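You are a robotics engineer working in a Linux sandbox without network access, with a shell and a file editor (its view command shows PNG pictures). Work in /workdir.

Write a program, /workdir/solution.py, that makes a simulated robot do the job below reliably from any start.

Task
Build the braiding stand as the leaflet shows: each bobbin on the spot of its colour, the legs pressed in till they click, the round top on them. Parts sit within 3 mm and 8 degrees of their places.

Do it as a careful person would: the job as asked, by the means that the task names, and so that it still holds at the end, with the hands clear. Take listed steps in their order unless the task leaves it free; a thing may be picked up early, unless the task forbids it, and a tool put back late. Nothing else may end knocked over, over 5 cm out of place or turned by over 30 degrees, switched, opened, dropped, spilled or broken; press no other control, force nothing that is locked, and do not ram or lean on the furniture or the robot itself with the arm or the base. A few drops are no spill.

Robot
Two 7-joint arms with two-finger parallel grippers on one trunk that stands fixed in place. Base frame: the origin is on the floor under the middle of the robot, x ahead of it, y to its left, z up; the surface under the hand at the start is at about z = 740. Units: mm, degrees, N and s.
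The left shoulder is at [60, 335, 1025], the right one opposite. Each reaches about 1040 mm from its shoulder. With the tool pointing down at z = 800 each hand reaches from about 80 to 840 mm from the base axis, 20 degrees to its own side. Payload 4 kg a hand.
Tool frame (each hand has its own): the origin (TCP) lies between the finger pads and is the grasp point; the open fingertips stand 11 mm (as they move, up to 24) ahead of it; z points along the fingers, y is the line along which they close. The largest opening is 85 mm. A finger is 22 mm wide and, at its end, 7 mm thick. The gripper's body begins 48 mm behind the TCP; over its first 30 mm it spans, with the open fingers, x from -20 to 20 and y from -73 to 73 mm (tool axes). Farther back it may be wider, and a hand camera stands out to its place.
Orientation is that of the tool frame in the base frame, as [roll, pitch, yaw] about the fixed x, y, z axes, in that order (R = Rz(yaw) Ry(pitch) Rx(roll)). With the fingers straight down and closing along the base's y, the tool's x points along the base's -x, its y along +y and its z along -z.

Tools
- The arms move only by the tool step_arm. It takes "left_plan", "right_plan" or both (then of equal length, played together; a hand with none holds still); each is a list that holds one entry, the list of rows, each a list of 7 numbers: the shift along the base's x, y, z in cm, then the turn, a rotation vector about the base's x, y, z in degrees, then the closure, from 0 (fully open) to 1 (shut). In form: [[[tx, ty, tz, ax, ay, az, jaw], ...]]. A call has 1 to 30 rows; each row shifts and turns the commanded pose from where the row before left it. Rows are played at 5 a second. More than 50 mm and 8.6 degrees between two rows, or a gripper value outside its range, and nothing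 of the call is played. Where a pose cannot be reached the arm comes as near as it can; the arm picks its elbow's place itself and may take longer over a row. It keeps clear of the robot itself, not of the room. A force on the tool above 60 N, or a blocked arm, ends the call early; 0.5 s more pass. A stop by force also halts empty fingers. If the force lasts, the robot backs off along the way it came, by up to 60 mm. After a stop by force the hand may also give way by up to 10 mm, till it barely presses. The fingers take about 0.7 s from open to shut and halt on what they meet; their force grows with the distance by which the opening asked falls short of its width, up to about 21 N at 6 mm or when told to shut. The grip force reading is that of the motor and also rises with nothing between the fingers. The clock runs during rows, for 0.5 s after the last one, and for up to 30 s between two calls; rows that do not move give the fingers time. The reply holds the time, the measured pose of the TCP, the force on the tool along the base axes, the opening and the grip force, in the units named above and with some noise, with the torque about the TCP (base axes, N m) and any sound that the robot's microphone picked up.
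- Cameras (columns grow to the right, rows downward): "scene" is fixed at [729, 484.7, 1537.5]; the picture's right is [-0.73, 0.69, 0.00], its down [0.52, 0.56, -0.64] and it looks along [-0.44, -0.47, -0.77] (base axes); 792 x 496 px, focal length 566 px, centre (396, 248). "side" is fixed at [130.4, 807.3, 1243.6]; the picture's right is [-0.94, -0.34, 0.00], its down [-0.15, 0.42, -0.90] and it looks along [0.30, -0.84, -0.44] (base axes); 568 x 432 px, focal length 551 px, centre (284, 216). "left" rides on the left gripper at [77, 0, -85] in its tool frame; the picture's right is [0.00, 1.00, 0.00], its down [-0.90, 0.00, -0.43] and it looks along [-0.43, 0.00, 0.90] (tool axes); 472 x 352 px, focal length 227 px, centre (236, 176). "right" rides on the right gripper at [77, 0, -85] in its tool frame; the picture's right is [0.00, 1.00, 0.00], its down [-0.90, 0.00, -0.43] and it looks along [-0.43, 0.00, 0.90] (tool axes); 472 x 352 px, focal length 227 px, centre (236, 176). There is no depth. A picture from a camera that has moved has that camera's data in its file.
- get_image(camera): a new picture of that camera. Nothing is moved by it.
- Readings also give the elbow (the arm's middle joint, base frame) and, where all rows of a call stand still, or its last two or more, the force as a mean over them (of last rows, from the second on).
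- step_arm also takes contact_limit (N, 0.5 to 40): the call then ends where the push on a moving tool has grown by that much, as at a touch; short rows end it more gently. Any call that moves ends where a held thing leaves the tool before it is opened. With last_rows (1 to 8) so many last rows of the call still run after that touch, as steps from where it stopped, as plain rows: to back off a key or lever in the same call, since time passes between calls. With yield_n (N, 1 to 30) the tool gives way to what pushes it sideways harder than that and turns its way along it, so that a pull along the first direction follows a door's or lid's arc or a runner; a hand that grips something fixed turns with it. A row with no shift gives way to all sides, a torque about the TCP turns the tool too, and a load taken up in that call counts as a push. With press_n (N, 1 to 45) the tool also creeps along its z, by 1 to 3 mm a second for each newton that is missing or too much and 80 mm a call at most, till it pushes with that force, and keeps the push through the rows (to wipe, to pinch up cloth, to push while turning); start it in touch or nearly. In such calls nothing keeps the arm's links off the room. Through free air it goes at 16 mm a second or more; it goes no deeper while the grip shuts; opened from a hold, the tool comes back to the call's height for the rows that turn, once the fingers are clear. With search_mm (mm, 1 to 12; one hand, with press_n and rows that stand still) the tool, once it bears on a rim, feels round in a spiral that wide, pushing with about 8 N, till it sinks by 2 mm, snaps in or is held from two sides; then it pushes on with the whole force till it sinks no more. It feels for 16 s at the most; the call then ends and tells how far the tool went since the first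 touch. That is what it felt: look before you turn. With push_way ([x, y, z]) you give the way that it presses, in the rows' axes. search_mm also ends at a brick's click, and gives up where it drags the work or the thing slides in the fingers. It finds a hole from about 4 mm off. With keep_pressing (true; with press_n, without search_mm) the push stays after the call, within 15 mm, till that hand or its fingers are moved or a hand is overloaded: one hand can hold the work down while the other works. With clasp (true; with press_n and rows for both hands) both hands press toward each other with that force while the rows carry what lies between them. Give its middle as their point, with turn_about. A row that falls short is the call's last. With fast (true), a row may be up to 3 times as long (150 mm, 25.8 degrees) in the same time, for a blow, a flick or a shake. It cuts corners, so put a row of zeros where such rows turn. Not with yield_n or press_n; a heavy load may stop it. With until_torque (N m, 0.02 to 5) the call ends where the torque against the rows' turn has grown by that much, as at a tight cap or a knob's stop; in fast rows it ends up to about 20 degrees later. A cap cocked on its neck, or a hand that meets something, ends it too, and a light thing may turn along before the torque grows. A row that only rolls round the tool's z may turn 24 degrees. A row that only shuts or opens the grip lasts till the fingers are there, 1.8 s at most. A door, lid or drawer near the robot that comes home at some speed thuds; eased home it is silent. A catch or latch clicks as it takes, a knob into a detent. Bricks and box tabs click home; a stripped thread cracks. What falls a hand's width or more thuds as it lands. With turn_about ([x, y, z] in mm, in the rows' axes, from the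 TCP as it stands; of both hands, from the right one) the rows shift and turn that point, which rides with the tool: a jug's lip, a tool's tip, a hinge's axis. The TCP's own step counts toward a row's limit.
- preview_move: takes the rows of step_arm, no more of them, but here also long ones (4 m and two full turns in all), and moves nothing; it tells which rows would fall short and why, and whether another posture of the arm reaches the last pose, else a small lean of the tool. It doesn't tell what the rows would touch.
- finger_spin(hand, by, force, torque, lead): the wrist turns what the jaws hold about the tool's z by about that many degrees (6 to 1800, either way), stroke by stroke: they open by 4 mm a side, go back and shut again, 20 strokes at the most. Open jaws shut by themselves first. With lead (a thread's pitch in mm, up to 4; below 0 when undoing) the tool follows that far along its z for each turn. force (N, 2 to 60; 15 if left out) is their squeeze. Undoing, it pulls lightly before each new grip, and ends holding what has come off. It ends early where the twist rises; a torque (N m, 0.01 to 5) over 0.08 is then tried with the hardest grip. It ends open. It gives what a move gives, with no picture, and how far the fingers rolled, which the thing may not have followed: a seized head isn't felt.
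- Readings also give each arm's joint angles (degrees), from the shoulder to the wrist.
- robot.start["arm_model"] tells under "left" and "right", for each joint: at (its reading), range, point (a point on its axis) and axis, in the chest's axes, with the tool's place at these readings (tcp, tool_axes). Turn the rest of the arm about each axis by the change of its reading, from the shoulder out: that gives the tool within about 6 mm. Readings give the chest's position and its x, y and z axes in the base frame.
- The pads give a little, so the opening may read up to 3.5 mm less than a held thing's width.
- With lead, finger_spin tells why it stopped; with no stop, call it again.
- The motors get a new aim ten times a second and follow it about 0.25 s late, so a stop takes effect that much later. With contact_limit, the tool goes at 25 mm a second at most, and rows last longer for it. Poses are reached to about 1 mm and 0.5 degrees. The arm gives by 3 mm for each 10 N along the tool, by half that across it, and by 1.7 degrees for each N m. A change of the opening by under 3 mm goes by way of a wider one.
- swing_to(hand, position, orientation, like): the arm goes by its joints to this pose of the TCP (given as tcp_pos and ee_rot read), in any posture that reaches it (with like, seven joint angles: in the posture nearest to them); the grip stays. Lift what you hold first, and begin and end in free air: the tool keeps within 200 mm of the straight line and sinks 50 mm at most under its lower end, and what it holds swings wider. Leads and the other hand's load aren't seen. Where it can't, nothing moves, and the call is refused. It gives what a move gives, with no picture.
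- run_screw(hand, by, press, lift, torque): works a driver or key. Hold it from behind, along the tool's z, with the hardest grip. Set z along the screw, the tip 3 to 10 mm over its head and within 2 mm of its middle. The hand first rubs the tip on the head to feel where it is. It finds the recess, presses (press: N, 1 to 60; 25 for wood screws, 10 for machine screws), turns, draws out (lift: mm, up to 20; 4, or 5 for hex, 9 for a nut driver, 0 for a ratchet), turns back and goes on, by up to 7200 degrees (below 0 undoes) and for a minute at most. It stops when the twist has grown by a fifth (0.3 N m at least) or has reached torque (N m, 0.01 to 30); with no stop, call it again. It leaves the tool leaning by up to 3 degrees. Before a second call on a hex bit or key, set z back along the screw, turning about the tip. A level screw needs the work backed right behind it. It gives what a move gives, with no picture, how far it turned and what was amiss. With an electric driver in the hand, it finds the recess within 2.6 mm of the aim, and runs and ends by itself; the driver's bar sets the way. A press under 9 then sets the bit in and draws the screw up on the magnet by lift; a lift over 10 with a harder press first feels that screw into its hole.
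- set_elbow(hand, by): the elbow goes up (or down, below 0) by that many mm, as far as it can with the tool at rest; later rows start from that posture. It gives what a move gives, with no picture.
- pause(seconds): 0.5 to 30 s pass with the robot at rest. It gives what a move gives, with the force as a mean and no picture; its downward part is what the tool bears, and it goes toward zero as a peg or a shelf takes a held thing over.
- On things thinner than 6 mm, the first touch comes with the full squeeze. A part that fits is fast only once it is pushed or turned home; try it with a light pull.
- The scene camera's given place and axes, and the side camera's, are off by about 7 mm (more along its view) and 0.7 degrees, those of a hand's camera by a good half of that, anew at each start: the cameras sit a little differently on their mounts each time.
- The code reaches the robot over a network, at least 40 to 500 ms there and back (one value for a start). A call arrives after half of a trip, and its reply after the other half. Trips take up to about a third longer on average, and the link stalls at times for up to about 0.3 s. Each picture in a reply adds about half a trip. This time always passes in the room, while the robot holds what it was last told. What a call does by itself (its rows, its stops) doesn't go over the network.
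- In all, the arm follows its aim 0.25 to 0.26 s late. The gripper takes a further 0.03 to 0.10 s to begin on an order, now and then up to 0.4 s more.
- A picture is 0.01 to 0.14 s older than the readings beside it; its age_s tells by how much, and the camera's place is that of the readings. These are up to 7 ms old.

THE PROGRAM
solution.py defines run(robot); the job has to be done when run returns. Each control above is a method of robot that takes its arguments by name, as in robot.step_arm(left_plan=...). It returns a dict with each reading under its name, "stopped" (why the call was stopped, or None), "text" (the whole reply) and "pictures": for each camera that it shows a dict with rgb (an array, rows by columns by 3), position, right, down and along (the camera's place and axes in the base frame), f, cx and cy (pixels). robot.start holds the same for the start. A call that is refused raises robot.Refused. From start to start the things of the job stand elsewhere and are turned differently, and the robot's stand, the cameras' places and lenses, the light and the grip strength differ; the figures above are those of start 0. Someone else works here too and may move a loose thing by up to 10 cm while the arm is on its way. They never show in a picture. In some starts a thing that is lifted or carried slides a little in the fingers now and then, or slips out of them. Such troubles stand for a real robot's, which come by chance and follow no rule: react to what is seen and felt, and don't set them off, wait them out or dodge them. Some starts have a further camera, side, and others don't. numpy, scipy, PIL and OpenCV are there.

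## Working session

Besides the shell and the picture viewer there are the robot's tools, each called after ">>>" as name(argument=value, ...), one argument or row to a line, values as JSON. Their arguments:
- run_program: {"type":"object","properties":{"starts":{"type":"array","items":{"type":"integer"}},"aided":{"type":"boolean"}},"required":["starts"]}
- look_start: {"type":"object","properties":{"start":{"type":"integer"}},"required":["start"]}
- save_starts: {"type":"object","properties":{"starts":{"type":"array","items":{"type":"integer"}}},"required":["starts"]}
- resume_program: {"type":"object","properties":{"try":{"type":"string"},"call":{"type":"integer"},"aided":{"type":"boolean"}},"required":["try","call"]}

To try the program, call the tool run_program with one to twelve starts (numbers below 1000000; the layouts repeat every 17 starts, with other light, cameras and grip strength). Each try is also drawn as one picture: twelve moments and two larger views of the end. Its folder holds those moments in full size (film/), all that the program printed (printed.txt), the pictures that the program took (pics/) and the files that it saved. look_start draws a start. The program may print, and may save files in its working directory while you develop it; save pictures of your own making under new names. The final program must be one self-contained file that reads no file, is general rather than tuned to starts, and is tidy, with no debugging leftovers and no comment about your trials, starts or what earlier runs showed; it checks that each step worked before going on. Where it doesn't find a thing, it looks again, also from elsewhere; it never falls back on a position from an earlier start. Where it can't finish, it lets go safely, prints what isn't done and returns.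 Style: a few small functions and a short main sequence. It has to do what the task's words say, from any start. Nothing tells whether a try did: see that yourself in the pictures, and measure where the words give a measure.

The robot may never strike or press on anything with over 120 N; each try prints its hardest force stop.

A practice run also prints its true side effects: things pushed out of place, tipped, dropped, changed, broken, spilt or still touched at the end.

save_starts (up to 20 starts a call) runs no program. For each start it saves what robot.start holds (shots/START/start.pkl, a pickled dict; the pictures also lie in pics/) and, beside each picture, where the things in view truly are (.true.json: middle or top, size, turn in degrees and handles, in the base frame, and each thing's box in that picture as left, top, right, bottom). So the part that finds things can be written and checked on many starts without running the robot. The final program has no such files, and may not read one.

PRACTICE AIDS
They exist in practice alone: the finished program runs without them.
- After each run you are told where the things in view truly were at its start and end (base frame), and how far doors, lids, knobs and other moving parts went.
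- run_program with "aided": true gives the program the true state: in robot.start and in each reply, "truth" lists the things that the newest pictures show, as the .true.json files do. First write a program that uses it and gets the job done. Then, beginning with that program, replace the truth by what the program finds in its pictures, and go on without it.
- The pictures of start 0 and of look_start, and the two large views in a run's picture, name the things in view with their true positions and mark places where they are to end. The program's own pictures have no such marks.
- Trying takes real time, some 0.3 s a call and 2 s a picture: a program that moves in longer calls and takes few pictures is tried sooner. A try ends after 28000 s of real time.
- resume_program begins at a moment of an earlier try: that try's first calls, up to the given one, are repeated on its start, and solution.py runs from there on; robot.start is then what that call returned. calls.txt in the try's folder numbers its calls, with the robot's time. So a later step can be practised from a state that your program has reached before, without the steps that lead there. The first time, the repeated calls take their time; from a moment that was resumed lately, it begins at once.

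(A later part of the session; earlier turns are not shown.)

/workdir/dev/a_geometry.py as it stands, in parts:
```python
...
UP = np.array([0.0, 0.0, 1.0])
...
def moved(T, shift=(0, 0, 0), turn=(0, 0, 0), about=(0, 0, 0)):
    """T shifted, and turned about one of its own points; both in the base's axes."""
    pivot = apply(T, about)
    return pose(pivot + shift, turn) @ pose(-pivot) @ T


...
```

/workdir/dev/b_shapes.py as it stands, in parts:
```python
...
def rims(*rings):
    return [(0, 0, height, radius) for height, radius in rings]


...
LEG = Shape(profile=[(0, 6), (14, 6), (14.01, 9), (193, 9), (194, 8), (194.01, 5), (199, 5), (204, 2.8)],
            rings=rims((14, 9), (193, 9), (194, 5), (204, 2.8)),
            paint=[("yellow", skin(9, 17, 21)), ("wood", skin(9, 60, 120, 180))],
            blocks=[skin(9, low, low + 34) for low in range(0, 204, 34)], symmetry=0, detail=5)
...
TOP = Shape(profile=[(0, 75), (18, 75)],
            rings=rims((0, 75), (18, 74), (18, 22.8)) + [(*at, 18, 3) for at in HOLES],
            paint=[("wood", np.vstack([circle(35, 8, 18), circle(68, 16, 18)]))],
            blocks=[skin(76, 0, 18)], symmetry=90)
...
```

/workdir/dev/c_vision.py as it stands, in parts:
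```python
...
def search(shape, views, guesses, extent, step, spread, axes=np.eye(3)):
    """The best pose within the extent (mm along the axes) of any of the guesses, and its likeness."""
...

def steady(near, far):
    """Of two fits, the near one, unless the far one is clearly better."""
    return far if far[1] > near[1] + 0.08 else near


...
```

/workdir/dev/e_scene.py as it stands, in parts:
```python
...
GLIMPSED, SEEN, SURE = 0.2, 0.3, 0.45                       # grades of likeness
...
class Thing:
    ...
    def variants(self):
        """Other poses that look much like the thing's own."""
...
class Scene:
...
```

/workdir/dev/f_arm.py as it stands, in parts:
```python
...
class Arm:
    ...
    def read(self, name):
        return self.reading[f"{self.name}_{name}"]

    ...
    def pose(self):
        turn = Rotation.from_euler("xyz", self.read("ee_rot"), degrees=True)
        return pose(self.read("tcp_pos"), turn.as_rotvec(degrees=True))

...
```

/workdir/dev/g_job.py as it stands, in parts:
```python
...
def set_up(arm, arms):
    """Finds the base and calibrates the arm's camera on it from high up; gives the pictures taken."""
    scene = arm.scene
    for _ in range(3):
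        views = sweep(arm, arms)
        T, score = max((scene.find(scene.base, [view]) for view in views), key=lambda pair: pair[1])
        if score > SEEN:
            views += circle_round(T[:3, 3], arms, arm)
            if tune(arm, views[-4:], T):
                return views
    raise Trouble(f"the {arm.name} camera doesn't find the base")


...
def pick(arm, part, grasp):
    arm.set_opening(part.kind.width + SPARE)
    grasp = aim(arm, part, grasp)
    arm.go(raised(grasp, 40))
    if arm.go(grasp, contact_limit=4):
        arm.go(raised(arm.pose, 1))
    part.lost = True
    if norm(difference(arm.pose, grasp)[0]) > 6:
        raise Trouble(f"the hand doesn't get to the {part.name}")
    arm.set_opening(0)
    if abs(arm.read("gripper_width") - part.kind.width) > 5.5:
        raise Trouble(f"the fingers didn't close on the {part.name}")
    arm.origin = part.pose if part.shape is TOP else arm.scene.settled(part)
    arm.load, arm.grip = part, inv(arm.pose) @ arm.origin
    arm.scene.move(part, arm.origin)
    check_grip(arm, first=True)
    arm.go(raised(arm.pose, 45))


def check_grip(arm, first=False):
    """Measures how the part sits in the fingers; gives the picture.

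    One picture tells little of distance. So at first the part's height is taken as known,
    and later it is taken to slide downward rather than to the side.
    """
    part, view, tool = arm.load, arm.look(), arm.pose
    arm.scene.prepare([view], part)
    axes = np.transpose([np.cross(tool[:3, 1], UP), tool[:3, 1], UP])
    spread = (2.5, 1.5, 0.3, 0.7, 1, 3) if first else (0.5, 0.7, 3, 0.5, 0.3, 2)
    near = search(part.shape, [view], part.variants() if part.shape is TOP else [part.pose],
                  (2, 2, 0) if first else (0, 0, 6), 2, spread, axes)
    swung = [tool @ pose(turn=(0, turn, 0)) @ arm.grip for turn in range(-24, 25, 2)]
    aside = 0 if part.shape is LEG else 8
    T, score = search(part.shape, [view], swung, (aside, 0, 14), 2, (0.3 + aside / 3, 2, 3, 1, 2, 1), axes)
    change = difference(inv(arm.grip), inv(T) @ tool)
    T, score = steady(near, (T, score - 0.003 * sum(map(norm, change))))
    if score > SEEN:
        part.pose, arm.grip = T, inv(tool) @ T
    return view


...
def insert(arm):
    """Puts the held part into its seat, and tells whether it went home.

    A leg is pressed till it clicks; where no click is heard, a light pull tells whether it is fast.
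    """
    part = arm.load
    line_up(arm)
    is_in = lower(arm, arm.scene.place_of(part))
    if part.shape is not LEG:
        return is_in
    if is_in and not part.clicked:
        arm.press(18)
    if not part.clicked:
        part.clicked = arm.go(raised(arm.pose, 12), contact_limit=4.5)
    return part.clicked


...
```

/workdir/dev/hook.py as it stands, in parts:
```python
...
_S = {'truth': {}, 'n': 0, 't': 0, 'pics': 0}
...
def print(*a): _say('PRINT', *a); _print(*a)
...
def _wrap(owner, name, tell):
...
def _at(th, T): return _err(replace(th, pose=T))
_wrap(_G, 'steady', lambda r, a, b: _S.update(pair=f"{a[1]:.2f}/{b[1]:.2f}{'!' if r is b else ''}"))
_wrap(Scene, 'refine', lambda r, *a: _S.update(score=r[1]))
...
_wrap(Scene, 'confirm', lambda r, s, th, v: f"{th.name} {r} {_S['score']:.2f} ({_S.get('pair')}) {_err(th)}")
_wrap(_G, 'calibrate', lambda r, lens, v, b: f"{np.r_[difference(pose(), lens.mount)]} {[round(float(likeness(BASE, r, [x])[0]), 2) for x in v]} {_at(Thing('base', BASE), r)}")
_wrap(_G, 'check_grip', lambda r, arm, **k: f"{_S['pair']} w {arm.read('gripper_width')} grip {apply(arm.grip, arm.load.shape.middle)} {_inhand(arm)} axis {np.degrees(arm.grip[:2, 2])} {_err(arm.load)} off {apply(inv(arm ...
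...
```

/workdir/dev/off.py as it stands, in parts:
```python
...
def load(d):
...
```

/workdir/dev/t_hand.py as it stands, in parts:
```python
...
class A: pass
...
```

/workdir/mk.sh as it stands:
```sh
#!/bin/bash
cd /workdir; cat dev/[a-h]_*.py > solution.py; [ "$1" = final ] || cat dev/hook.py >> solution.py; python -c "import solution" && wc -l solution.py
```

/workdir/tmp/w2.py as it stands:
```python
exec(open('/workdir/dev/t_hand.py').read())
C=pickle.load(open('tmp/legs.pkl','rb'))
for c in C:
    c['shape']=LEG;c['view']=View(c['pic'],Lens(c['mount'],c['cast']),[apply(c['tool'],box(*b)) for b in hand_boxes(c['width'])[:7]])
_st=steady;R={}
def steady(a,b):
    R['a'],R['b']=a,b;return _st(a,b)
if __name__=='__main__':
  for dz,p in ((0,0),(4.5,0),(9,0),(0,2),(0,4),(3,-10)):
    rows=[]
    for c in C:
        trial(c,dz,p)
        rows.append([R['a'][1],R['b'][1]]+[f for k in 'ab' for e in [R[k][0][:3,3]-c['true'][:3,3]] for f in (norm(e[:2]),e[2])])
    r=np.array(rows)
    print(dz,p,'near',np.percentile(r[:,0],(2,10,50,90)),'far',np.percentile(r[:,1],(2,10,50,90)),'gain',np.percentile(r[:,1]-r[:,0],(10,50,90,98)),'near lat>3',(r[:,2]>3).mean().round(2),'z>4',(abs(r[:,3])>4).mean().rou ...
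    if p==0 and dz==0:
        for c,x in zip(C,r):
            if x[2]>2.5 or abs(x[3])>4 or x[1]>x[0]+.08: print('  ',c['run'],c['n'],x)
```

```bash
cd /workdir && python - <<'E'
p='/workdir/dev/g_job.py';s=open(p).read()
a=s.index("    near = search(part.shape, [view], part.variants()");b=s.index("    if score > SEEN:\n        part.pose, arm.grip")
s=s[:a]+'''    guesses = part.variants() if part.shape is TOP else [part.pose]
    near = search(part.shape, [view], guesses, (2, 2, 0) if first else (0, 0, 8), 2, spread, axes)
    swung = [tool @ pose(turn=(0, turn, 0)) @ arm.grip for turn in range(-24, 25, 2)]
    aside = 0 if part.shape is LEG else 8
    far = search(part.shape, [view], swung, (aside, 0, 14), 2, (0.3 + aside / 3, 2, 3, 1, 2, 1), axes)
    T, score = steady(near, far, 0.17)
'''+s[b:]
s=s.replace("spread = (2.5, 1.5, 0.3, 0.7, 1, 3) if first","spread = (1.5, 1.5, 0.3, 0.5, 0.5, 3) if first")
open(p,'w').write(s)
p='/workdir/dev/c_vision.py';s=open(p).read()
s=s.replace("def steady(near, far):","def steady(near, far, margin=0.08):").replace("near[1] + 0.08 else","near[1] + margin else")
open(p,'w').write(s)
p='/workdir/dev/b_shapes.py';s=open(p).read()
s=s.replace("rings=rims((14, 9), (193, 9),","rings=rims((14, 9), (24.5, 9), (193, 9),")
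open(p,'w').write(s)
p='/workdir/dev/hook.py';s=open(p).read()
s=s.replace("lambda r, a, b: _S.update(pair","lambda r, a, b, *m: _S.update(pair")
s=s.replace("_wrap(_G, 'calibrate',","_wrap(_G, 'tune', lambda r, arm, *a: f'{arm.name} {r}')\n_wrap(_G, 'calibrate',")
open(p,'w').write(s)
E
cat > tmp/w4.py <<'E'
exec(open('/workdir/tmp/w2.py').read().split("_st=steady")[0])
for first in (False,True):
  for dz,dx in ((0,0),(8,0)) if not first else ((0,0),(0,1.5),(1.5,0)):
    E=[]
    for c in C:
        S=Scene();S.blocks=lambda *w:c['blocks']
        a=A();a.scene=S;a.pose=c['tool'];a.look=lambda:c['view'];a.load=S.legs[0]
        a.load.pose=moved(c['true'],dz*UP+dx*a.pose[:3,1]);a.grip=inv(a.pose)@a.load.pose
        check_grip(a,first);E.append(a.load.pose[:3,3]-c['true'][:3,3])
    E=np.array(E);print(first,dz,dx,'lat',np.percentile(norm(E[:,:2],axis=1),(50,90,98,100)),'z',np.percentile(abs(E[:,2]),(50,90,98,100)),flush=True)
E
./mk.sh; OMP_NUM_THREADS=1 python tmp/w4.py
```

```text
1248 solution.py
False 0 0 lat [0.37 0.87 1.08 5.13] z [ 0.67  3.31  7.69 16.01]
False 8 0 lat [0.36 0.84 1.1  5.33] z [ 0.56  2.9   7.49 22.68]
True 0 0 lat [0.91 2.44 2.95 5.22] z [ 0.02  0.05  0.07 16.01]
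True 0 1.5 lat [1.06 2.39 2.78 2.9 ] z [0.02 0.05 0.07 9.16]
True 1.5 0 lat [0.88 1.99 2.81 5.39] z [1.47 1.52 1.54 1.7 ]
```

```bash
cd /workdir && python - <<'E'
p='/workdir/dev/g_job.py';s=open(p).read()
s=s.replace("    check_grip(arm, first=True)\n","    if part.shape is not LEG:\n        check_grip(arm, first=True)\n")
open(p,'w').write(s)
E
./mk.sh
```

```text
1249 solution.py
```

>>> run_program(
  starts=[5,2,10,11,13,15,16,1],
  aided=true,
)

```text
start 5: the program ran to its end; ended at 499 s after 368 calls; force stops 0; side effects: none; picture: runs/014_start5/film.png
truly, at the start (base frame, mm): round braiding top middle [505.0, -290.0, 773.0], turned -90.0 degrees; red silk bobbin middle [313.0, -426.0, 759.0], turned 75.0 degrees; blue silk bobbin middle [617.0, 254.0, 763.0], turned 123.0 degrees; yellow silk bobbin middle [341.0, 179.0, 771.0], turned -105.0 degrees; green silk bobbin middle [380.0, -267.0, 771.0], turned -152.0 degrees; brass counterweight middle [313.0, -66.0, 776.0], turned -36.0 degrees; stand leg middle [460.0, 215.0, 860.0], turned -90.0 degrees; stand leg middle [460.0, 155.0, 860.0], turned -90.0 degrees; stand leg middle [530.0, 215.0, 860.0], turned -90.0 degrees; stand leg middle [530.0, 155.0, 860.0], turned -90.0 degrees; braiding stand base middle [460.0, -45.0, 773.0], turned -90.0 degrees; braiding stand board middle [440.0, -45.0, 756.0], turned -90.0 degrees
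truly, at the end (base frame, mm): round braiding top middle [460.0, -44.0, 961.0], turned -90.0 degrees; red silk bobbin middle [390.0, -45.0, 791.0], turned 31.0 degrees; blue silk bobbin middle [461.0, -116.0, 791.0], turned 82.0 degrees; yellow silk bobbin middle [530.0, -44.0, 791.0], turned -150.0 degrees; green silk bobbin middle [460.0, 26.0, 791.0], turned -121.0 degrees; brass counterweight middle [460.0, -46.0, 788.0], turned -5.0 degrees; stand leg middle [418.0, -3.0, 860.0], turned -120.0 degrees; stand leg middle [418.0, -87.0, 860.0], turned -120.0 degrees; stand leg middle [502.0, -3.0, 860.0], turned -120.0 degrees; stand leg middle [502.0, -87.0, 860.0], turned -120.0 degrees
Trying again: the green bobbin isn't where it was.
Trying again: the blue bobbin needs another grasp.
The braiding stand is built.

start 2: the program ran to its end; ended at 517 s after 378 calls; force stops 0; side effects: none; picture: runs/014_start2/film.png
truly, at the start (base frame, mm): round braiding top middle [605.0, -290.0, 773.0], turned -90.0 degrees; red silk bobbin middle [390.0, -187.0, 771.0], turned 6.0 degrees; blue silk bobbin middle [408.0, 309.0, 771.0], turned -180.0 degrees; yellow silk bobbin middle [526.0, 298.0, 771.0], turned 64.0 degrees; green silk bobbin middle [452.0, -289.0, 771.0], turned 165.0 degrees; brass counterweight middle [352.0, -21.0, 754.0], turned -90.0 degrees; stand leg middle [560.0, 215.0, 860.0], turned -90.0 degrees; stand leg middle [560.0, 155.0, 860.0], turned -90.0 degrees; stand leg middle [630.0, 215.0, 860.0], turned -90.0 degrees; stand leg middle [630.0, 155.0, 860.0], turned -90.0 degrees; braiding stand base middle [560.0, -45.0, 773.0], turned -90.0 degrees; braiding stand board middle [540.0, -45.0, 756.0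], turned -90.0 degrees
truly, at the end (base frame, mm): round braiding top middle [560.0, -45.0, 961.0], turned -90.0 degrees; red silk bobbin middle [491.0, -45.0, 791.0], turned 6.0 degrees; blue silk bobbin middle [561.0, -115.0, 791.0], turned 120.0 degrees; yellow silk bobbin middle [630.0, -44.0, 791.0], turned 4.0 degrees; green silk bobbin middle [561.0, 25.0, 791.0], turned -149.0 degrees; brass counterweight middle [560.0, -44.0, 788.0], turned 144.0 degrees; stand leg middle [518.0, -3.0, 860.0], turned -121.0 degrees; stand leg middle [518.0, -87.0, 860.0], turned -120.0 degrees; stand leg middle [602.0, -3.0, 860.0], turned -120.0 degrees; stand leg middle [602.0, -87.0, 860.0], turned -56.0 degrees
The braiding stand is built.

start 10: the program ran to its end; ended at 544 s after 348 calls; force stops 0; side effects: none; picture: runs/014_start10/film.png
truly, at the start (base frame, mm): round braiding top middle [555.0, -240.0, 773.0], turned -90.0 degrees; red silk bobbin middle [427.0, -289.0, 771.0], turned -105.0 degrees; blue silk bobbin middle [532.0, 340.0, 771.0], turned -167.0 degrees; yellow silk bobbin middle [635.0, 206.0, 771.0], turned 113.0 degrees; green silk bobbin middle [336.0, -304.0, 771.0], turned -91.0 degrees; brass counterweight middle [447.0, 137.0, 776.0], turned -162.0 degrees; stand leg middle [510.0, 265.0, 860.0], turned -90.0 degrees; stand leg middle [510.0, 205.0, 860.0], turned -90.0 degrees; stand leg middle [580.0, 265.0, 860.0], turned -90.0 degrees; stand leg middle [580.0, 205.0, 860.0], turned -90.0 degrees; braiding stand base middle [510.0, 5.0, 773.0], turned -90.0 degrees; braiding stand board middle [490.0, 5.0, 756.0], turned -90.0 degrees; braiding stand leaflet middle [797.0, -34.0, 873.0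], turned -96.0 degrees
truly, at the end (base frame, mm): round braiding top middle [510.0, 5.0, 961.0], turned 180.0 degrees; red silk bobbin middle [440.0, 5.0, 791.0], turned -45.0 degrees; blue silk bobbin middle [511.0, -65.0, 791.0], turned 133.0 degrees; yellow silk bobbin middle [581.0, 5.0, 791.0], turned 158.0 degrees; green silk bobbin middle [510.0, 75.0, 791.0], turned -46.0 degrees; brass counterweight middle [510.0, 6.0, 788.0], turned -162.0 degrees; stand leg middle [468.0, 47.0, 860.0], turned -135.0 degrees; stand leg middle [468.0, -37.0, 860.0], turned -135.0 degrees; stand leg middle [552.0, 47.0, 860.0], turned -120.0 degrees; stand leg middle [552.0, -37.0, 860.0], turned -120.0 degrees
The braiding stand is built.

start 11: the program ran to its end; ended at 550 s after 331 calls; force stops 0; side effects: none; picture: runs/014_start11/film.png
truly, at the start (base frame, mm): round braiding top middle [505.0, -240.0, 773.0], turned -90.0 degrees; red silk bobbin middle [332.0, -192.0, 771.0], turned -17.0 degrees; blue silk bobbin middle [586.0, 177.0, 771.0], turned 19.0 degrees; yellow silk bobbin middle [369.0, 315.0, 771.0], turned 168.0 degrees; green silk bobbin middle [311.0, -66.0, 771.0], turned 38.0 degrees; brass counterweight middle [292.0, 147.0, 776.0], turned -143.0 degrees; stand leg middle [460.0, 265.0, 860.0], turned -90.0 degrees; stand leg middle [460.0, 205.0, 860.0], turned -90.0 degrees; stand leg middle [530.0, 265.0, 860.0], turned -90.0 degrees; stand leg middle [530.0, 205.0, 860.0], turned -90.0 degrees; braiding stand base middle [460.0, 5.0, 773.0], turned -90.0 degrees; braiding stand board middle [440.0, 5.0, 756.0], turned -90.0 degrees; braiding stand leaflet middle [742.0, 127.0, 873.0], turned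 -85.0 degrees
truly, at the end (base frame, mm): round braiding top middle [461.0, 5.0, 961.0], turned -90.0 degrees; red silk bobbin middle [391.0, 5.0, 791.0], turned 13.0 degrees; blue silk bobbin middle [461.0, -65.0, 791.0], turned -11.0 degrees; yellow silk bobbin middle [530.0, 5.0, 791.0], turned -162.0 degrees; green silk bobbin middle [460.0, 75.0, 791.0], turned 82.0 degrees; brass counterweight middle [460.0, 5.0, 788.0], turned -173.0 degrees; stand leg middle [418.0, 47.0, 860.0], turned -120.0 degrees; stand leg middle [418.0, -37.0, 860.0], turned -120.0 degrees; stand leg middle [502.0, 47.0, 860.0], turned -120.0 degrees; stand leg middle [502.0, -37.0, 860.0], turned -120.0 degrees
The braiding stand is built.

start 13: the program ran to its end; ended at 648 s after 389 calls; force stops 0; side effects: none; picture: runs/014_start13/film.png
truly, at the start (base frame, mm): round braiding top middle [555.0, -240.0, 773.0], turned -90.0 degrees; red silk bobbin middle [350.0, -352.0, 771.0], turned 171.0 degrees; blue silk bobbin middle [367.0, 32.0, 771.0], turned 178.0 degrees; yellow silk bobbin middle [357.0, 329.0, 771.0], turned 87.0 degrees; green silk bobbin middle [342.0, -17.0, 771.0], turned 0.0 degrees; brass counterweight middle [545.0, -345.0, 776.0], turned -76.0 degrees; stand leg middle [510.0, 265.0, 860.0], turned -90.0 degrees; stand leg middle [510.0, 205.0, 860.0], turned -90.0 degrees; stand leg middle [580.0, 265.0, 860.0], turned -90.0 degrees; stand leg middle [580.0, 205.0, 860.0], turned -90.0 degrees; braiding stand base middle [510.0, 5.0, 773.0], turned -90.0 degrees; braiding stand board middle [490.0, 5.0, 756.0], turned -90.0 degrees; braiding stand leaflet middle [796.0, -61.0, 873.0], turned -88.0 degrees
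truly, at the end (base frame, mm): round braiding top middle [511.0, 4.0, 961.0], turned 180.0 degrees; red silk bobbin middle [441.0, 4.0, 791.0], turned -100.0 degrees; blue silk bobbin middle [510.0, -65.0, 791.0], turned 148.0 degrees; yellow silk bobbin middle [581.0, 5.0, 791.0], turned 99.0 degrees; green silk bobbin middle [510.0, 75.0, 791.0], turned 0.0 degrees; brass counterweight middle [510.0, 5.0, 788.0], turned -32.0 degrees; stand leg middle [469.0, 47.0, 860.0], turned -120.0 degrees; stand leg middle [468.0, -37.0, 860.0], turned -135.0 degrees; stand leg middle [553.0, 47.0, 860.0], turned -120.0 degrees; stand leg middle [552.0, -37.0, 860.0], turned -120.0 degrees
Trying again: the yellow bobbin isn't seen in its place.
The braiding stand is built.

start 15: the program ran to its end; ended at 541 s after 328 calls; force stops 0; side effects: none; picture: runs/014_start15/film.png
truly, at the start (base frame, mm): round braiding top middle [455.0, -240.0, 773.0], turned -90.0 degrees; red silk bobbin middle [346.0, -225.0, 771.0], turned -88.0 degrees; blue silk bobbin middle [252.0, 173.0, 771.0], turned 94.0 degrees; yellow silk bobbin middle [528.0, 345.0, 771.0], turned -127.0 degrees; green silk bobbin middle [346.0, 135.0, 771.0], turned -97.0 degrees; brass counterweight middle [328.0, -328.0, 776.0], turned 69.0 degrees; stand leg middle [410.0, 265.0, 860.0], turned -90.0 degrees; stand leg middle [410.0, 205.0, 860.0], turned -90.0 degrees; stand leg middle [480.0, 265.0, 860.0], turned -90.0 degrees; stand leg middle [480.0, 205.0, 860.0], turned -90.0 degrees; braiding stand base middle [410.0, 5.0, 773.0], turned -90.0 degrees; braiding stand board middle [390.0, 5.0, 756.0], turned -90.0 degrees; braiding stand leaflet middle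 [695.0, 123.0, 873.0], turned -93.0 degrees
truly, at the end (base frame, mm): round braiding top middle [410.0, 5.0, 961.0], turned -90.0 degrees; red silk bobbin middle [340.0, 5.0, 791.0], turned -87.0 degrees; blue silk bobbin middle [411.0, -64.0, 791.0], turned 49.0 degrees; yellow silk bobbin middle [481.0, 5.0, 791.0], turned 159.0 degrees; green silk bobbin middle [410.0, 76.0, 791.0], turned -112.0 degrees; brass counterweight middle [410.0, 5.0, 788.0], turned 159.0 degrees; stand leg middle [368.0, 47.0, 860.0], turned -150.0 degrees; stand leg middle [368.0, -37.0, 860.0], turned -150.0 degrees; stand leg middle [452.0, 47.0, 860.0], turned -135.0 degrees; stand leg middle [452.0, -37.0, 860.0], turned -135.0 degrees
The braiding stand is built.

start 16: the program ran to its end; ended at 562 s after 397 calls; force stops 0; side effects: none; picture: runs/014_start16/film.png
truly, at the start (base frame, mm): round braiding top middle [455.0, -290.0, 773.0], turned -90.0 degrees; red silk bobbin middle [253.0, -316.0, 771.0], turned 16.0 degrees; blue silk bobbin middle [296.0, 279.0, 771.0], turned 113.0 degrees; yellow silk bobbin middle [464.0, 305.0, 771.0], turned -117.0 degrees; green silk bobbin middle [280.0, -437.0, 758.0], turned -4.0 degrees; brass counterweight middle [265.0, 89.0, 776.0], turned 40.0 degrees; stand leg middle [410.0, 215.0, 860.0], turned -90.0 degrees; stand leg middle [410.0, 155.0, 860.0], turned -90.0 degrees; stand leg middle [480.0, 215.0, 860.0], turned -90.0 degrees; stand leg middle [480.0, 155.0, 860.0], turned -90.0 degrees; braiding stand leaflet middle [695.0, -102.0, 873.0], turned -83.0 degrees; braiding stand base middle [410.0, -45.0, 773.0], turned -90.0 degrees; braiding stand board middle [390.0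, -45.0, 756.0], turned -90.0 degrees
truly, at the end (base frame, mm): round braiding top middle [410.0, -44.0, 961.0], turned -90.0 degrees; red silk bobbin middle [340.0, -44.0, 791.0], turned 42.0 degrees; blue silk bobbin middle [410.0, -114.0, 791.0], turned 117.0 degrees; yellow silk bobbin middle [481.0, -45.0, 791.0], turned -163.0 degrees; green silk bobbin middle [411.0, 26.0, 791.0], turned 75.0 degrees; brass counterweight middle [411.0, -45.0, 788.0], turned 25.0 degrees; stand leg middle [368.0, -2.0, 860.0], turned -114.0 degrees; stand leg middle [368.0, -86.0, 860.0], turned -120.0 degrees; stand leg middle [452.0, -3.0, 860.0], turned -121.0 degrees; stand leg middle [452.0, -87.0, 860.0], turned -121.0 degrees
Trying again: the green bobbin isn't where it was.
Trying again: the green bobbin isn't where it was.
The braiding stand is built.

start 1: the program ran to its end; ended at 565 s after 376 calls; force stops 0; side effects: none; picture: runs/014_start1/film.png
truly, at the start (base frame, mm): round braiding top middle [555.0, -290.0, 773.0], turned -90.0 degrees; red silk bobbin middle [378.0, -454.0, 758.0], turned -177.0 degrees; blue silk bobbin middle [664.0, 221.0, 759.0], turned 169.0 degrees; yellow silk bobbin middle [371.0, 167.0, 771.0], turned -79.0 degrees; green silk bobbin middle [424.0, -291.0, 771.0], turned -127.0 degrees; brass counterweight middle [508.0, 95.0, 776.0], turned 18.0 degrees; stand leg middle [510.0, 215.0, 860.0], turned -90.0 degrees; stand leg middle [510.0, 155.0, 860.0], turned -90.0 degrees; stand leg middle [580.0, 215.0, 860.0], turned -90.0 degrees; stand leg middle [580.0, 155.0, 860.0], turned -90.0 degrees; braiding stand base middle [510.0, -45.0, 773.0], turned -90.0 degrees; braiding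 stand board middle [490.0, -45.0, 756.0], turned -90.0 degrees
truly, at the end (base frame, mm): round braiding top middle [555.0, -290.0, 773.0], turned -90.0 degrees; red silk bobbin middle [440.0, -44.0, 791.0], turned -4.0 degrees; blue silk bobbin middle [664.0, 221.0, 759.0], turned 169.0 degrees; yellow silk bobbin middle [371.0, 167.0, 771.0], turned -79.0 degrees; green silk bobbin middle [424.0, -291.0, 771.0], turned -127.0 degrees; brass counterweight middle [510.0, -45.0, 788.0], turned 3.0 degrees; stand leg middle [510.0, 215.0, 860.0], turned -90.0 degrees; stand leg middle [510.0, 155.0, 860.0], turned -90.0 degrees; stand leg middle [580.0, 215.0, 860.0], turned -90.0 degrees; stand leg middle [580.0, 155.0, 860.0], turned -90.0 degrees
Trying again: the red bobbin isn't where it was.
Trying again: the red bobbin isn't where it was.
Trying again: there is no room for the hand that sets the red bobbin down.
Trying again: the red bobbin isn't where it was.
Trying again: there is no room for the hand that sets the red bobbin down.
Trying again: the red bobbin needs another grasp.
Trying again: there is no room for the hand that sets the red bobbin down.
Giving up: the red bobbin can't be put in its place.
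Not in place: red bobbin, green bobbin, yellow bobbin, blue bobbin, leg 2, leg 1, leg 4, leg 3, round top.
```

```bash
cd /workdir; grep -v "check_grip\|confirm base\| find leg" runs/014_start1/trace.txt | cut -c1-250 | head -90
```

```text
[17 32s p8] calibrate [ 4.2  0.3 -1.8  0.2  0.3 -0.3] [0.88, 0.83, 0.89, 0.86] at [509.  -44.2 773.7] tilt 0.2/0 err [-1.   0.8  0.7] 
[17 32s p8] tune right True 
[35 63s p16] calibrate [-4.5  2.4  5.8 -0.1 -0.3 -0.1] [0.89, 0.88, 0.91, 0.88] at [510.5 -44.5 772.8] tilt 0.1/0 err [ 0.5  0.5 -0.2] 
[35 63s p16] tune left True 
[35 63s p16] find board 0.62 at [487.2 -44.  754.8] tilt 0.2/0 err [-2.8  1.  -1.2] 
[35 63s p16] find leaflet 0.80 at [737.4 -34.3 876.7] tilt 0.0/0 err [-90.6  24.7   3.7] (3s)
[35 63s p16] find round top 0.79 at [ 554.4 -289.2  772. ] tilt 0.7/0 err [-0.6  0.8 -1. ] (7s)
[35 63s p16] find red bobbin 0.54 at [ 378.  -453.6  758.3] tilt 91.4/90 err [0.  0.4 0.3] (7s)
[35 63s p16] find green bobbin 0.71 at [ 423.6 -290.7  773. ] tilt 2.5/0 err [-0.4  0.3  2. ] (5s)
[35 63s p16] find yellow bobbin 0.64 at [371.6 169.  771.1] tilt 1.8/0 err [0.6 2.  0.1] (7s)
[35 63s p16] find blue bobbin 0.45 at [663.7 221.  759.7] tilt 0.1/0 err [-0.3  0.   0.7] (9s)
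[43 108s p20] find blue bobbin 0.46 at [664.  221.8 758.7] tilt 1.0/0 err [-0.   0.8 -0.3] (9s)
[43 108s p20] find counterweight 0.54 at [508.3  96.1 775.1] tilt 0.7/0 err [ 0.3  1.1 -0.9] (6s)
[51 139s p24] calibrate [-5.3  0.8  6.6 -0.3 -0.2 -0.3] [0.89, 0.87, 0.91, 0.88, 0.93, 0.88, 0.92, 0.88] at [510.6 -44.6 772.7] tilt 0.1/0 err [ 0.6  0.4 -0.3] 
[51 139s p24] tune left True 
[62 163s p28] calibrate [ 4.9  0.  -1.   0.2  0.2 -0.3] [0.89, 0.83, 0.89, 0.85, 0.91, 0.86, 0.92, 0.88] at [508.9 -44.3 773.5] tilt 0.1/0 err [-1.1  0.7  0.5] 
[62 163s p28] tune right True 
[65 168s p28] choose_grasp ===== counterweight left [507.2  92.1 791. ] z [ 0.7  2.5 -9.7] posture [537.3  52.5  56.5] 
[70 176s p30] confirm counterweight True 0.82 (0.82/0.82) at [508.9  95.8 774.8] tilt 0.3/0 err [ 0.9  0.8 -1.2] 
[85 196s p33]    > stopped in row 2 (left hand): touch {'contact_limit': 9} [[-1.1, 1.0, -0.2]]
[85 196s p33] insert True short -0.8 
[90 200s p35] confirm counterweight True 0.67 (0.67/0.68) at [510.6 -45.  786.8] tilt 1.1/0 err [ 0.6  1.  -1.2] 
[93 206s p35] choose_grasp ===== red bobbin right [ 378.4 -460.6  763.9] z [-0.4  7.1 -7.1] posture [480.2  65.8  17.6] 
[99 217s p37] confirm red bobbin False 0.24 (0.24/0.30) at [ 378.  -453.6  758.3] tilt 91.4/90 err [0.  0.4 0.3] 
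[99 217s p37] PRINT Trying again: the red bobbin isn't where it was.
[108 235s p41] find red bobbin 0.51 at [ 377.1 -453.4  757.8] tilt 89.6/90 err [-0.9  0.6 -0.2] 
[110 235s p41] choose_grasp ===== red bobbin right [ 377.5 -460.5  763.9] z [-0.4  7.1 -7.1] posture [479.4  65.7  17.6] 
[117 251s p43] confirm red bobbin False 0.24 (0.24/0.28) at [ 377.1 -453.4  757.8] tilt 89.6/90 err [-0.9  0.6 -0.2] 
[117 251s p43] PRINT Trying again: the red bobbin isn't where it was.
[126 270s p47] find red bobbin 0.51 at [ 377.  -453.1  758.2] tilt 90.8/90 err [-1.   0.9  0.2] 
[128 270s p47] choose_grasp ===== red bobbin right [ 377.4 -460.2  763.9] z [-0.5  7.1 -7.1] posture [479.6  65.8  17.5] 
[135 286s p49] confirm red bobbin True 0.33 (0.24/0.33!) at [ 376.9 -462.3  763.9] tilt 80.0/90 err [-1.1 -8.3  5.9] 
[141 294s p50]    > right hand would fall short: row 11, 12, 13, 14, 15, 17, 18 (row 11: joint 1, 7 at its end (1 is at the shoulder); short by 6.0 mm and 1.0 degrees; another posture of the {} [None]
[142 294s p50]    > right hand would fall short: row 12, 13, 14, 15, 17, 18 (row 12: joint 1, 7 at its end (1 is at the shoulder); short by 16.0 mm and 3.0 degrees; another posture of the ar {} [None]
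[143 294s p50]    > right hand would fall short: row 11, 12, 13, 14, 15, 17, 18 (row 11: joint 1, 7 at its end (1 is at the shoulder); short by 11.0 mm and 2.0 degrees; another posture of th {} [None]
[143 294s p50] PRINT Trying again: there is no room for the hand that sets the red bobbin down.
[148 301s p50]    > stopped in row 2 (right hand): touch {'contact_limit': 9} [[-0.3, -0.2, 0.1]]
[158 319s p54] find red bobbin 0.53 at [ 374.8 -454.   758.1] tilt 88.6/90 err [-1.2  1.   0.1] 
[160 319s p54] choose_grasp ===== red bobbin right [ 374.9 -461.   763.9] z [-0.2  7.1 -7.1] posture [472.5  64.6  17.4] 
[166 330s p56] confirm red bobbin False 0.25 (0.25/0.31) at [ 374.8 -454.   758.1] tilt 88.6/90 err [-1.2  1.   0.1] 
[166 330s p56] PRINT Trying again: the red bobbin isn't where it was.
[175 347s p60] find red bobbin 0.49 at [ 375.  -453.6  757.4] tilt 89.6/90 err [-1.   1.4 -0.6] 
[177 347s p60] choose_grasp ===== red bobbin right [ 375.2 -460.6  763.9] z [-0.2  7.1 -7.1] posture [472.9  64.6  17.4] 
[183 358s p62] confirm red bobbin True 0.34 (0.18/0.34!) at [ 374.2 -455.4  760.4] tilt 82.4/90 err [-1.8 -0.4  2.4] 
[189 366s p63]    > right hand would fall short: row 11, 12, 13, 14, 15, 17, 18 (row 11: joint 1, 7 at its end (1 is at the shoulder); short by 5.0 mm and 1.0 degrees; another posture of the {} [None]
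[190 366s p63]    > right hand would fall short: row 12, 13, 14, 15, 16, 18, 19 (row 12: joint 1, 7 at its end (1 is at the shoulder); short by 10.0 mm and 2.0 degrees; another posture of th {} [None]
[191 366s p63]    > right hand would fall short: row 11, 12, 13, 14, 16, 17 (row 11: joint 1, 7 at its end (1 is at the shoulder); short by 24.0 mm and 5.0 degrees; another posture of the ar {} [None]
[191 366s p63] PRINT Trying again: there is no room for the hand that sets the red bobbin down.
[196 373s p63]    > stopped in row 2 (right hand): touch {'contact_limit': 9} [[-1.1, 1.1, -0.6]]
[206 391s p67] find red bobbin 0.50 at [ 372.4 -453.2  757.3] tilt 89.1/90 err [-0.6  0.8 -0.7] 
[208 391s p67] choose_grasp ===== red bobbin right [ 372.  -460.3  763.9] z [ 0.4  7.1 -7.1] posture [458.8  62.3  17.1] 
[214 401s p69] confirm red bobbin True 0.34 (0.24/0.34!) at [ 369.8 -457.4  762.2] tilt 79.8/90 err [-3.2 -3.4  4.2] 
[214 401s p69] PRINT Trying again: the red bobbin needs another grasp.
[216 401s p69]    > right hand would fall short: row 13, 14, 15, 16, 19 (row 13: joint 1 at its end (1 is at the shoulder); short by 12.0 mm and 3.0 degrees; another posture of the arm reach {} [None]
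[217 401s p69]    > right hand would fall short: row 14, 15, 16, 17, 19, 20 (row 14: joint 1 at its end (1 is at the shoulder); short by 7.0 mm and 2.0 degrees; another posture of the arm re {} [None]
[218 401s p69]    > right hand would fall short: row 12, 13, 14, 15, 17, 18 (row 12: joint 1, 7 at its end (1 is at the shoulder); short by 13.0 mm and 3.0 degrees; another posture of the ar {} [None]
[220 401s p69]    > right hand would fall short: row 13, 14, 15, 16, 18 (row 13: joint 1 at its end (1 is at the shoulder); short by 12.0 mm and 3.0 degrees; another posture of the arm reach {} [None]
[221 401s p69]    > right hand would fall short: row 14, 15, 16, 17, 19, 20 (row 14: joint 1 at its end (1 is at the shoulder); short by 7.0 mm and 2.0 degrees; another posture of the arm re {} [None]
[222 401s p69]    > right hand would fall short: row 12, 13, 14, 15, 17 (row 12: joint 1, 7 at its end (1 is at the shoulder); short by 13.0 mm and 3.0 degrees; another posture of the arm re {} [None]
[224 401s p69]    > right hand would fall short: row 13, 14, 15, 16, 18 (row 13: joint 1 at its end (1 is at the shoulder); short by 15.0 mm and 3.0 degrees; another posture of the arm reach {} [None]
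[225 401s p69]    > right hand would fall short: row 14, 15, 16, 17, 19, 20 (row 14: joint 1 at its end (1 is at the shoulder); short by 9.0 mm and 2.0 degrees; another posture of the arm re {} [None]
[226 401s p69]    > right hand would fall short: row 12, 13, 14, 15, 17 (row 12: joint 1, 7 at its end (1 is at the shoulder); short by 15.0 mm and 3.0 degrees; another posture of the arm re {} [None]
[228 401s p69]    > right hand would fall short: row 13, 14, 15, 16, 18 (row 13: joint 1 at its end (1 is at the shoulder); short by 15.0 mm and 3.0 degrees; another posture of the arm reach {} [None]
[229 401s p69]    > right hand would fall short: row 14, 15, 16, 17, 19, 20 (row 14: joint 1 at its end (1 is at the shoulder); short by 9.0 mm and 2.0 degrees; another posture of the arm re {} [None]
[230 401s p69]    > right hand would fall short: row 12, 13, 14, 15, 17 (row 12: joint 1, 7 at its end (1 is at the shoulder); short by 15.0 mm and 3.0 degrees; another posture of the arm re {} [None]
[232 401s p69]    > right hand would fall short: row 12, 13, 14, 15, 16, 18, 19 (row 12: joint 1, 7 at its end (1 is at the shoulder); short by 22.0 mm and 5.0 degrees; another posture of th {} [None]
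[233 401s p69]    > right hand would fall short: row 13, 14, 15, 16, 17, 19, 20 (row 13: joint 1 at its end (1 is at the shoulder); short by 14.0 mm and 3.0 degrees; another posture of the a {} [None]
[234 401s p69]    > right hand would fall short: row 12, 13, 14, 15, 17, 18 (row 12: joint 1, 7 at its end (1 is at the shoulder); short by 33.0 mm and 7.0 degrees; another posture of the ar {} [None]
[236 401s p69]    > right hand would fall short: row 13, 14, 15, 16, 18 (row 13: joint 1 at its end (1 is at the shoulder); short by 15.0 mm and 3.0 degrees; another posture of the arm reach {} [None]
[237 401s p69]    > right hand would fall short: row 14, 15, 16, 17, 19, 20 (row 14: joint 1 at its end (1 is at the shoulder); short by 9.0 mm and 2.0 degrees; another posture of the arm re {} [None]
[238 401s p69]    > right hand would fall short: row 12, 13, 14, 15, 17 (row 12: joint 1, 7 at its end (1 is at the shoulder); short by 15.0 mm and 3.0 degrees; another posture of the arm re {} [None]
[240 401s p69]    > right hand would fall short: row 12, 13, 14, 15, 16, 18 (row 12: joint 1, 7 at its end (1 is at the shoulder); short by 20.0 mm and 5.0 degrees; another posture of the ar {} [None]
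[241 401s p69]    > right hand would fall short: row 13, 14, 15, 16, 17, 19 (row 13: joint 1 at its end (1 is at the shoulder); short by 14.0 mm and 3.0 degrees; another posture of the arm r {} [None]
[242 401s p69]    > right hand would fall short: row 12, 13, 14, 15, 17 (row 12: joint 1, 7 at its end (1 is at the shoulder); short by 33.0 mm and 7.0 degrees; another posture of the arm re {} [None]
[244 401s p69]    > right hand would fall short: row 12, 13, 14, 15, 16, 18, 19 (row 12: joint 1, 7 at its end (1 is at the shoulder); short by 22.0 mm and 5.0 degrees; another posture of th {} [None]
[245 401s p69]    > right hand would fall short: row 13, 14, 15, 16, 17, 19, 20 (row 13: joint 1 at its end (1 is at the shoulder); short by 15.0 mm and 4.0 degrees; another posture of the a {} [None]
[246 401s p69]    > right hand would fall short: row 12, 13, 14, 15, 17, 18 (row 12: joint 1, 7 at its end (1 is at the shoulder); short by 34.0 mm and 7.0 degrees; another posture of the ar {} [None]
[246 401s p69] choose_grasp ===== red bobbin NONE 
[248 401s p69] choose_grasp ===== red bobbin right [ 368.6 -463.5  772.5] z [ 1.1  5.6 -8.2] posture [409.4  49.6  21.6] 
[255 417s p71] confirm red bobbin True 0.34 (0.24/0.34!) at [ 372.3 -453.5  758.5] tilt 76.3/90 err [-0.7  0.5  0.5] 
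[265 433s p72]    > stopped in row 2 (right hand): touch {'contact_limit': 9} [[-0.1, 0.6, -1.3]]
[269 436s p72]    > right hand would fall short: row 10, 11, 12, 13, 14, 15, 16, 18, 19 (row 10: joint 1, 7 at its end (1 is at the shoulder); short by 4.0 mm and 2.0 degrees; another postur {} [None]
[270 436s p72]    > right hand would fall short: row 10, 11, 12, 13, 14, 15, 16, 17, 19, 20 (row 10: joint 1, 7 at its end (1 is at the shoulder); short by 7.0 mm and 4.0 degrees; another po {} [None]
[271 436s p72]    > right hand would fall short: row 10, 11, 12, 13, 14, 15, 17, 18 (row 10: joint 1, 7 at its end (1 is at the shoulder); short by 4.0 mm and 2.0 degrees; another posture of {} [None]
[273 436s p72]    > right hand would fall short: row 10, 11, 12, 13, 14, 15, 16, 18 (row 10: joint 1, 7 at its end (1 is at the shoulder); short by 4.0 mm and 2.0 degrees; another posture of {} [None]
[274 436s p72]    > right hand would fall short: row 10, 11, 12, 13, 14, 15, 16, 17, 19 (row 10: joint 1, 7 at its end (1 is at the shoulder); short by 7.0 mm and 4.0 degrees; another postur {} [None]
[275 436s p72]    > right hand would fall short: row 10, 11, 12, 13, 14, 15, 17 (row 10: joint 1, 7 at its end (1 is at the shoulder); short by 4.0 mm and 2.0 degrees; another posture of the {} [None]
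[277 436s p72]    > right hand would fall short: row 10, 11, 12, 13, 14, 15, 16, 18, 19 (row 10: joint 1, 7 at its end (1 is at the shoulder); short by 5.0 mm and 3.0 degrees; another postur {} [None]
[278 436s p72]    > right hand would fall short: row 10, 12, 13, 14, 15, 16, 17, 19, 20 (row 10: joint 1, 7 at its end (1 is at the shoulder); short by 12.0 mm and 7.0 degrees; another postu {} [None]
[279 436s p72]    > right hand would fall short: row 10, 11, 12, 13, 14, 15, 17, 18 (row 10: joint 1, 7 at its end (1 is at the shoulder); short by 5.0 mm and 2.0 degrees; another posture of {} [None]
```

```bash
cd /workdir && for s in 5 13 16; do echo "== $s"; grep -B4 -A3 "PRINT Try" runs/014_start$s/trace.txt | cut -c1-220 ; done; grep -h "calibrate\|tune" runs/014_start{2,5,10,11}/trace.txt | cut -c1-200
```

```text
== 5
[111 190s p39] insert True short 0.5 
[116 194s p41] confirm red bobbin True 0.67 (0.53/0.67!) at [389.9 -44.2 790.9] tilt 1.5/0 err [-0.1  0.8 -0.1] 
[118 194s p41] choose_grasp ===== green bobbin left [ 379.2 -267.3  777.1] z [  0.   0. -10.] posture [684.5  70.3 102.9] 
[123 201s p43] confirm green bobbin False 0.26 (0.26/0.30) at [ 379.2 -267.2  772.3] tilt 3.1/0 err [-21.8  82.8   1.3] 
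[123 201s p43] PRINT Trying again: the green bobbin isn't where it was.
[132 222s p47] find green bobbin 0.77 at [ 399.9 -349.7  771.9] tilt 0.6/0 err [-1.1  0.3  0.9] 
[134 222s p47] choose_grasp ===== green bobbin right [ 400.  -349.7  777.1] z [ -0.  -0. -10.] posture [345.9  21.2 -32.5] 
[139 232s p49] confirm green bobbin True 0.81 (0.81/0.81) at [ 400.3 -349.5  771.9] tilt 0.2/0 err [-0.7  0.5  0.9] 
--
[179 279s p60] insert True short 0.0 
[184 283s p62] confirm yellow bobbin True 0.87 (0.87/0.81) at [528.9 -43.6 791.4] tilt 0.1/0 err [-1.1  0.4  0.4] 
[187 289s p62] choose_grasp ===== blue bobbin left [619.1 255.5 770.9] z [-2.1  0.5 -9.8] posture [633.5  71.1 -24.8] 
[193 296s p64] confirm blue bobbin True 0.73 (0.47/0.73!) at [616.6 254.9 763.6] tilt 23.3/20 err [-0.4  0.9  0.6] 
[193 296s p64] PRINT Trying again: the blue bobbin needs another grasp.
[195 296s p64] choose_grasp ===== blue bobbin left [619.3 254.8 769.7] z [-4.   0.1 -9.2] posture [687.9  91.7  -5. ] 
[203 305s p66] confirm blue bobbin True 0.65 (0.65/0.53) at [617.3 254.5 763.6] tilt 21.0/20 err [0.3 0.5 0.6] 
[207 310s p67] check_grip 0.31/0.27 w 35.6 grip [-2.  -0.5  7.2] TRUE [-0.5 -0.5  6.5] axis [0.2 0.5] at [615.4 252.9 762.9] tilt 20.8/18 err [-1.6 -0.1 -0.1] off [149.7 367.3 -27.4] 
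== 13
[162 300s p51] confirm base True 0.88 (0.88/0.88) at [510.    3.5 773.4] tilt 0.1/0 err [ 0.  -1.5  0.4] 
[163 304s p51]    > stopped in row 2 (right hand): touch {'contact_limit': 9} [[0.1, 0.2, 0.2]]
[163 304s p51] insert True short 0.1 
[168 309s p53] confirm yellow bobbin True 0.61 (0.50/0.61!) at [579.9   5.7 792.8] tilt 7.3/0 err [-0.1 -0.3  1.8] 
[168 309s p53] PRINT Trying again: the yellow bobbin isn't seen in its place.
[177 330s p57] find base 0.89 at [509.5   5.4 772.2] tilt 0.0/0 err [-0.5  0.4 -0.8] 
[185 346s p61] find yellow bobbin 0.75 at [582.    5.5 790.9] tilt 6.4/0 err [ 2.  -0.5 -0.1] 
[188 355s p61] choose_grasp ===== yellow bobbin right [582.3   5.5 797.9] z [  0.  -0. -10.] posture [629.   60.9 -71.9] 
== 16
[119 215s p38] insert True short -0.3 
[124 220s p40] confirm red bobbin True 0.82 (0.82/0.73) at [339.5 -45.2 791.2] tilt 0.2/0 err [-0.5 -1.2  0.2] 
[127 225s p40] choose_grasp ===== green bobbin right [ 282.6 -446.7  764.2] z [ 0.4  7.1 -7.1] posture [394.   55.1   8.5] 
[133 232s p42] confirm green bobbin False 0.28 (0.28/0.32) at [ 283.  -439.7  754.7] tilt 89.9/90 err [ 3.  -2.7 -3.3] 
[133 232s p42] PRINT Trying again: the green bobbin isn't where it was.
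[142 247s p46] find green bobbin 0.54 at [ 282.1 -436.3  757. ] tilt 92.0/90 err [ 2.1  0.7 -1. ] 
[144 247s p46] choose_grasp ===== green bobbin right [ 281.7 -443.4  764.2] z [ 0.4  7.1 -7.1] posture [390.8  54.6   8.2] 
[150 256s p48] confirm green bobbin False 0.28 (0.28/0.31) at [ 282.1 -436.3  757. ] tilt 92.0/90 err [ 2.1  0.7 -1. ] 
[150 256s p48] PRINT Trying again: the green bobbin isn't where it was.
[159 272s p52] find green bobbin 0.49 at [ 281.9 -436.7  757.4] tilt 90.1/90 err [ 1.9  0.3 -0.6] 
[161 272s p52]    > right hand would fall short: row 7, 8, 9, 10, 11, 12, 13, 14, 15, 16, 17, 18, 19, 20, 21, 22, 23 (row 7: the arm would meet the robot's body; short by 19.0 mm and 11.0 de {} [None]
[162 272s p52]    > right hand would fall short: row 5, 9, 10, 11, 12, 13, 14, 15, 16, 17, 18, 19, 20, 21, 22, 23, 24, 25, 26 (row 5: the arm would meet the robot's body; short by 7.0 mm and {} [None]
[17 31s p8] calibrate [-0.4 -0.7  1.9  0.1 -0.   0.1] [0.91, 0.89, 0.9, 0.87] at [560.4 -44.2 773.6] tilt 0.1/0 err [0.4 0.8 0.6] 
[17 31s p8] tune right True 
[35 61s p16] calibrate [-0.1  0.3  1.   0.2  0.2 -0.1] [0.88, 0.87, 0.9, 0.87] at [559.5 -45.3 772.3] tilt 0.1/0 err [-0.5 -0.3 -0.7] 
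[35 61s p16] tune left True 
[43 105s p20] calibrate [ 0.6  0.6  1.5  0.2  0.  -0.1] [0.89, 0.87, 0.9, 0.86, 0.93, 0.88, 0.94, 0.89] at [559.9 -45.2 772.8] tilt 0.0/0 err [-0.1 -0.2 -0.2] 
[43 105s p20] tune left True 
[55 128s p24] calibrate [-2.4 -1.9  2.6 -0.1  0.3  0.2] [0.91, 0.89, 0.91, 0.87, 0.91, 0.89, 0.94, 0.9] at [560.7 -44.  773.7] tilt 0.1/0 err [0.7 1.  0.7] 
[55 128s p24] tune right True 
[18 31s p8] calibrate [ 0.4  1.  -3.6  0.1 -0.1 -0.1] [0.91, 0.9, 0.9, 0.89] at [458.7 -44.3 773.1] tilt 0.1/0 err [-1.3  0.7  0.1] 
[18 31s p8] tune right True 
[36 59s p16] calibrate [ 0.3 -0.6 -0.3  0.  -0.1 -0.1] [0.87, 0.84, 0.9, 0.87] at [460.1 -44.4 772.5] tilt 0.0/0 err [ 0.1  0.6 -0.5] 
[36 59s p16] tune left True 
[44 104s p20] calibrate [ 2.1 -3.6 -0.3 -0.4 -0.3 -0.2] [0.87, 0.84, 0.9, 0.86, 0.91, 0.86, 0.93, 0.87] at [460.1 -44.4 773. ] tilt 0.1/0 err [0.1 0.6 0. ] 
[44 104s p20] tune left True 
[55 128s p24] calibrate [-0.3 -0.6 -2.9 -0.1  0.  -0. ] [0.91, 0.88, 0.9, 0.89, 0.94, 0.9, 0.93, 0.88] at [458.8 -44.3 773.4] tilt 0.1/0 err [-1.2  0.7  0.4] 
[55 128s p24] tune right True 
[19 35s p8] calibrate [-2.7  0.3  5.2  0.  -0.5 -0.1] [0.9, 0.89, 0.92, 0.89] at [511.5   6.1 773.6] tilt 0.2/0 err [1.5 1.1 0.6] 
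[19 35s p8] tune right True 
[37 68s p16] calibrate [-1.7  0.2  4.4  0.2 -0.  -0.1] [0.91, 0.89, 0.91, 0.88] at [510.3   4.7 773.1] tilt 0.2/0 err [ 0.3 -0.3  0.1] 
[37 68s p16] tune left True 
[45 115s p20] calibrate [-3.  -1.6  5.  -0.   0.2 -0.2] [0.9, 0.89, 0.9, 0.88, 0.93, 0.88, 0.93, 0.88] at [510.3   4.4 772.8] tilt 0.1/0 err [ 0.3 -0.6 -0.2] 
[45 115s p20] tune left True 
[56 140s p24] calibrate [-3.  -1.1  5.5 -0.2 -0.5 -0.1] [0.91, 0.89, 0.91, 0.88, 0.91, 0.87, 0.93, 0.88] at [511.5   6.1 773.9] tilt 0.1/0 err [1.5 1.1 0.9] 
[56 140s p24] tune right True 
[19 36s p8] calibrate [-1.1  2.   4.3  0.1 -0.4  0. ] [0.9, 0.9, 0.91, 0.89] at [461.1   5.5 773.2] tilt 0.2/0 err [1.1 0.5 0.2] 
[19 36s p8] tune right True 
[38 73s p16] calibrate [-0.2  0.8 -0.7 -0.1  0.1  0.2] [0.88, 0.84, 0.89, 0.88] at [459.8   4.6 772.9] tilt 0.1/0 err [-0.2 -0.4 -0.1] 
[38 73s p16] tune left True 
[46 121s p20] calibrate [-0.6 -1.  -0.8 -0.4  0.1  0.2] [0.87, 0.82, 0.89, 0.87, 0.91, 0.86, 0.92, 0.87] at [459.9   4.6 773.3] tilt 0.1/0 err [-0.1 -0.4  0.3] 
[46 121s p20] tune left True 
[57 147s p24] calibrate [-1.3  1.5  4.9  0.  -0.4  0.3] [0.9, 0.89, 0.9, 0.89, 0.93, 0.88, 0.92, 0.88] at [461.1   5.6 773.5] tilt 0.0/0 err [1.1 0.6 0.5] 
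[57 147s p24] tune right True 
```

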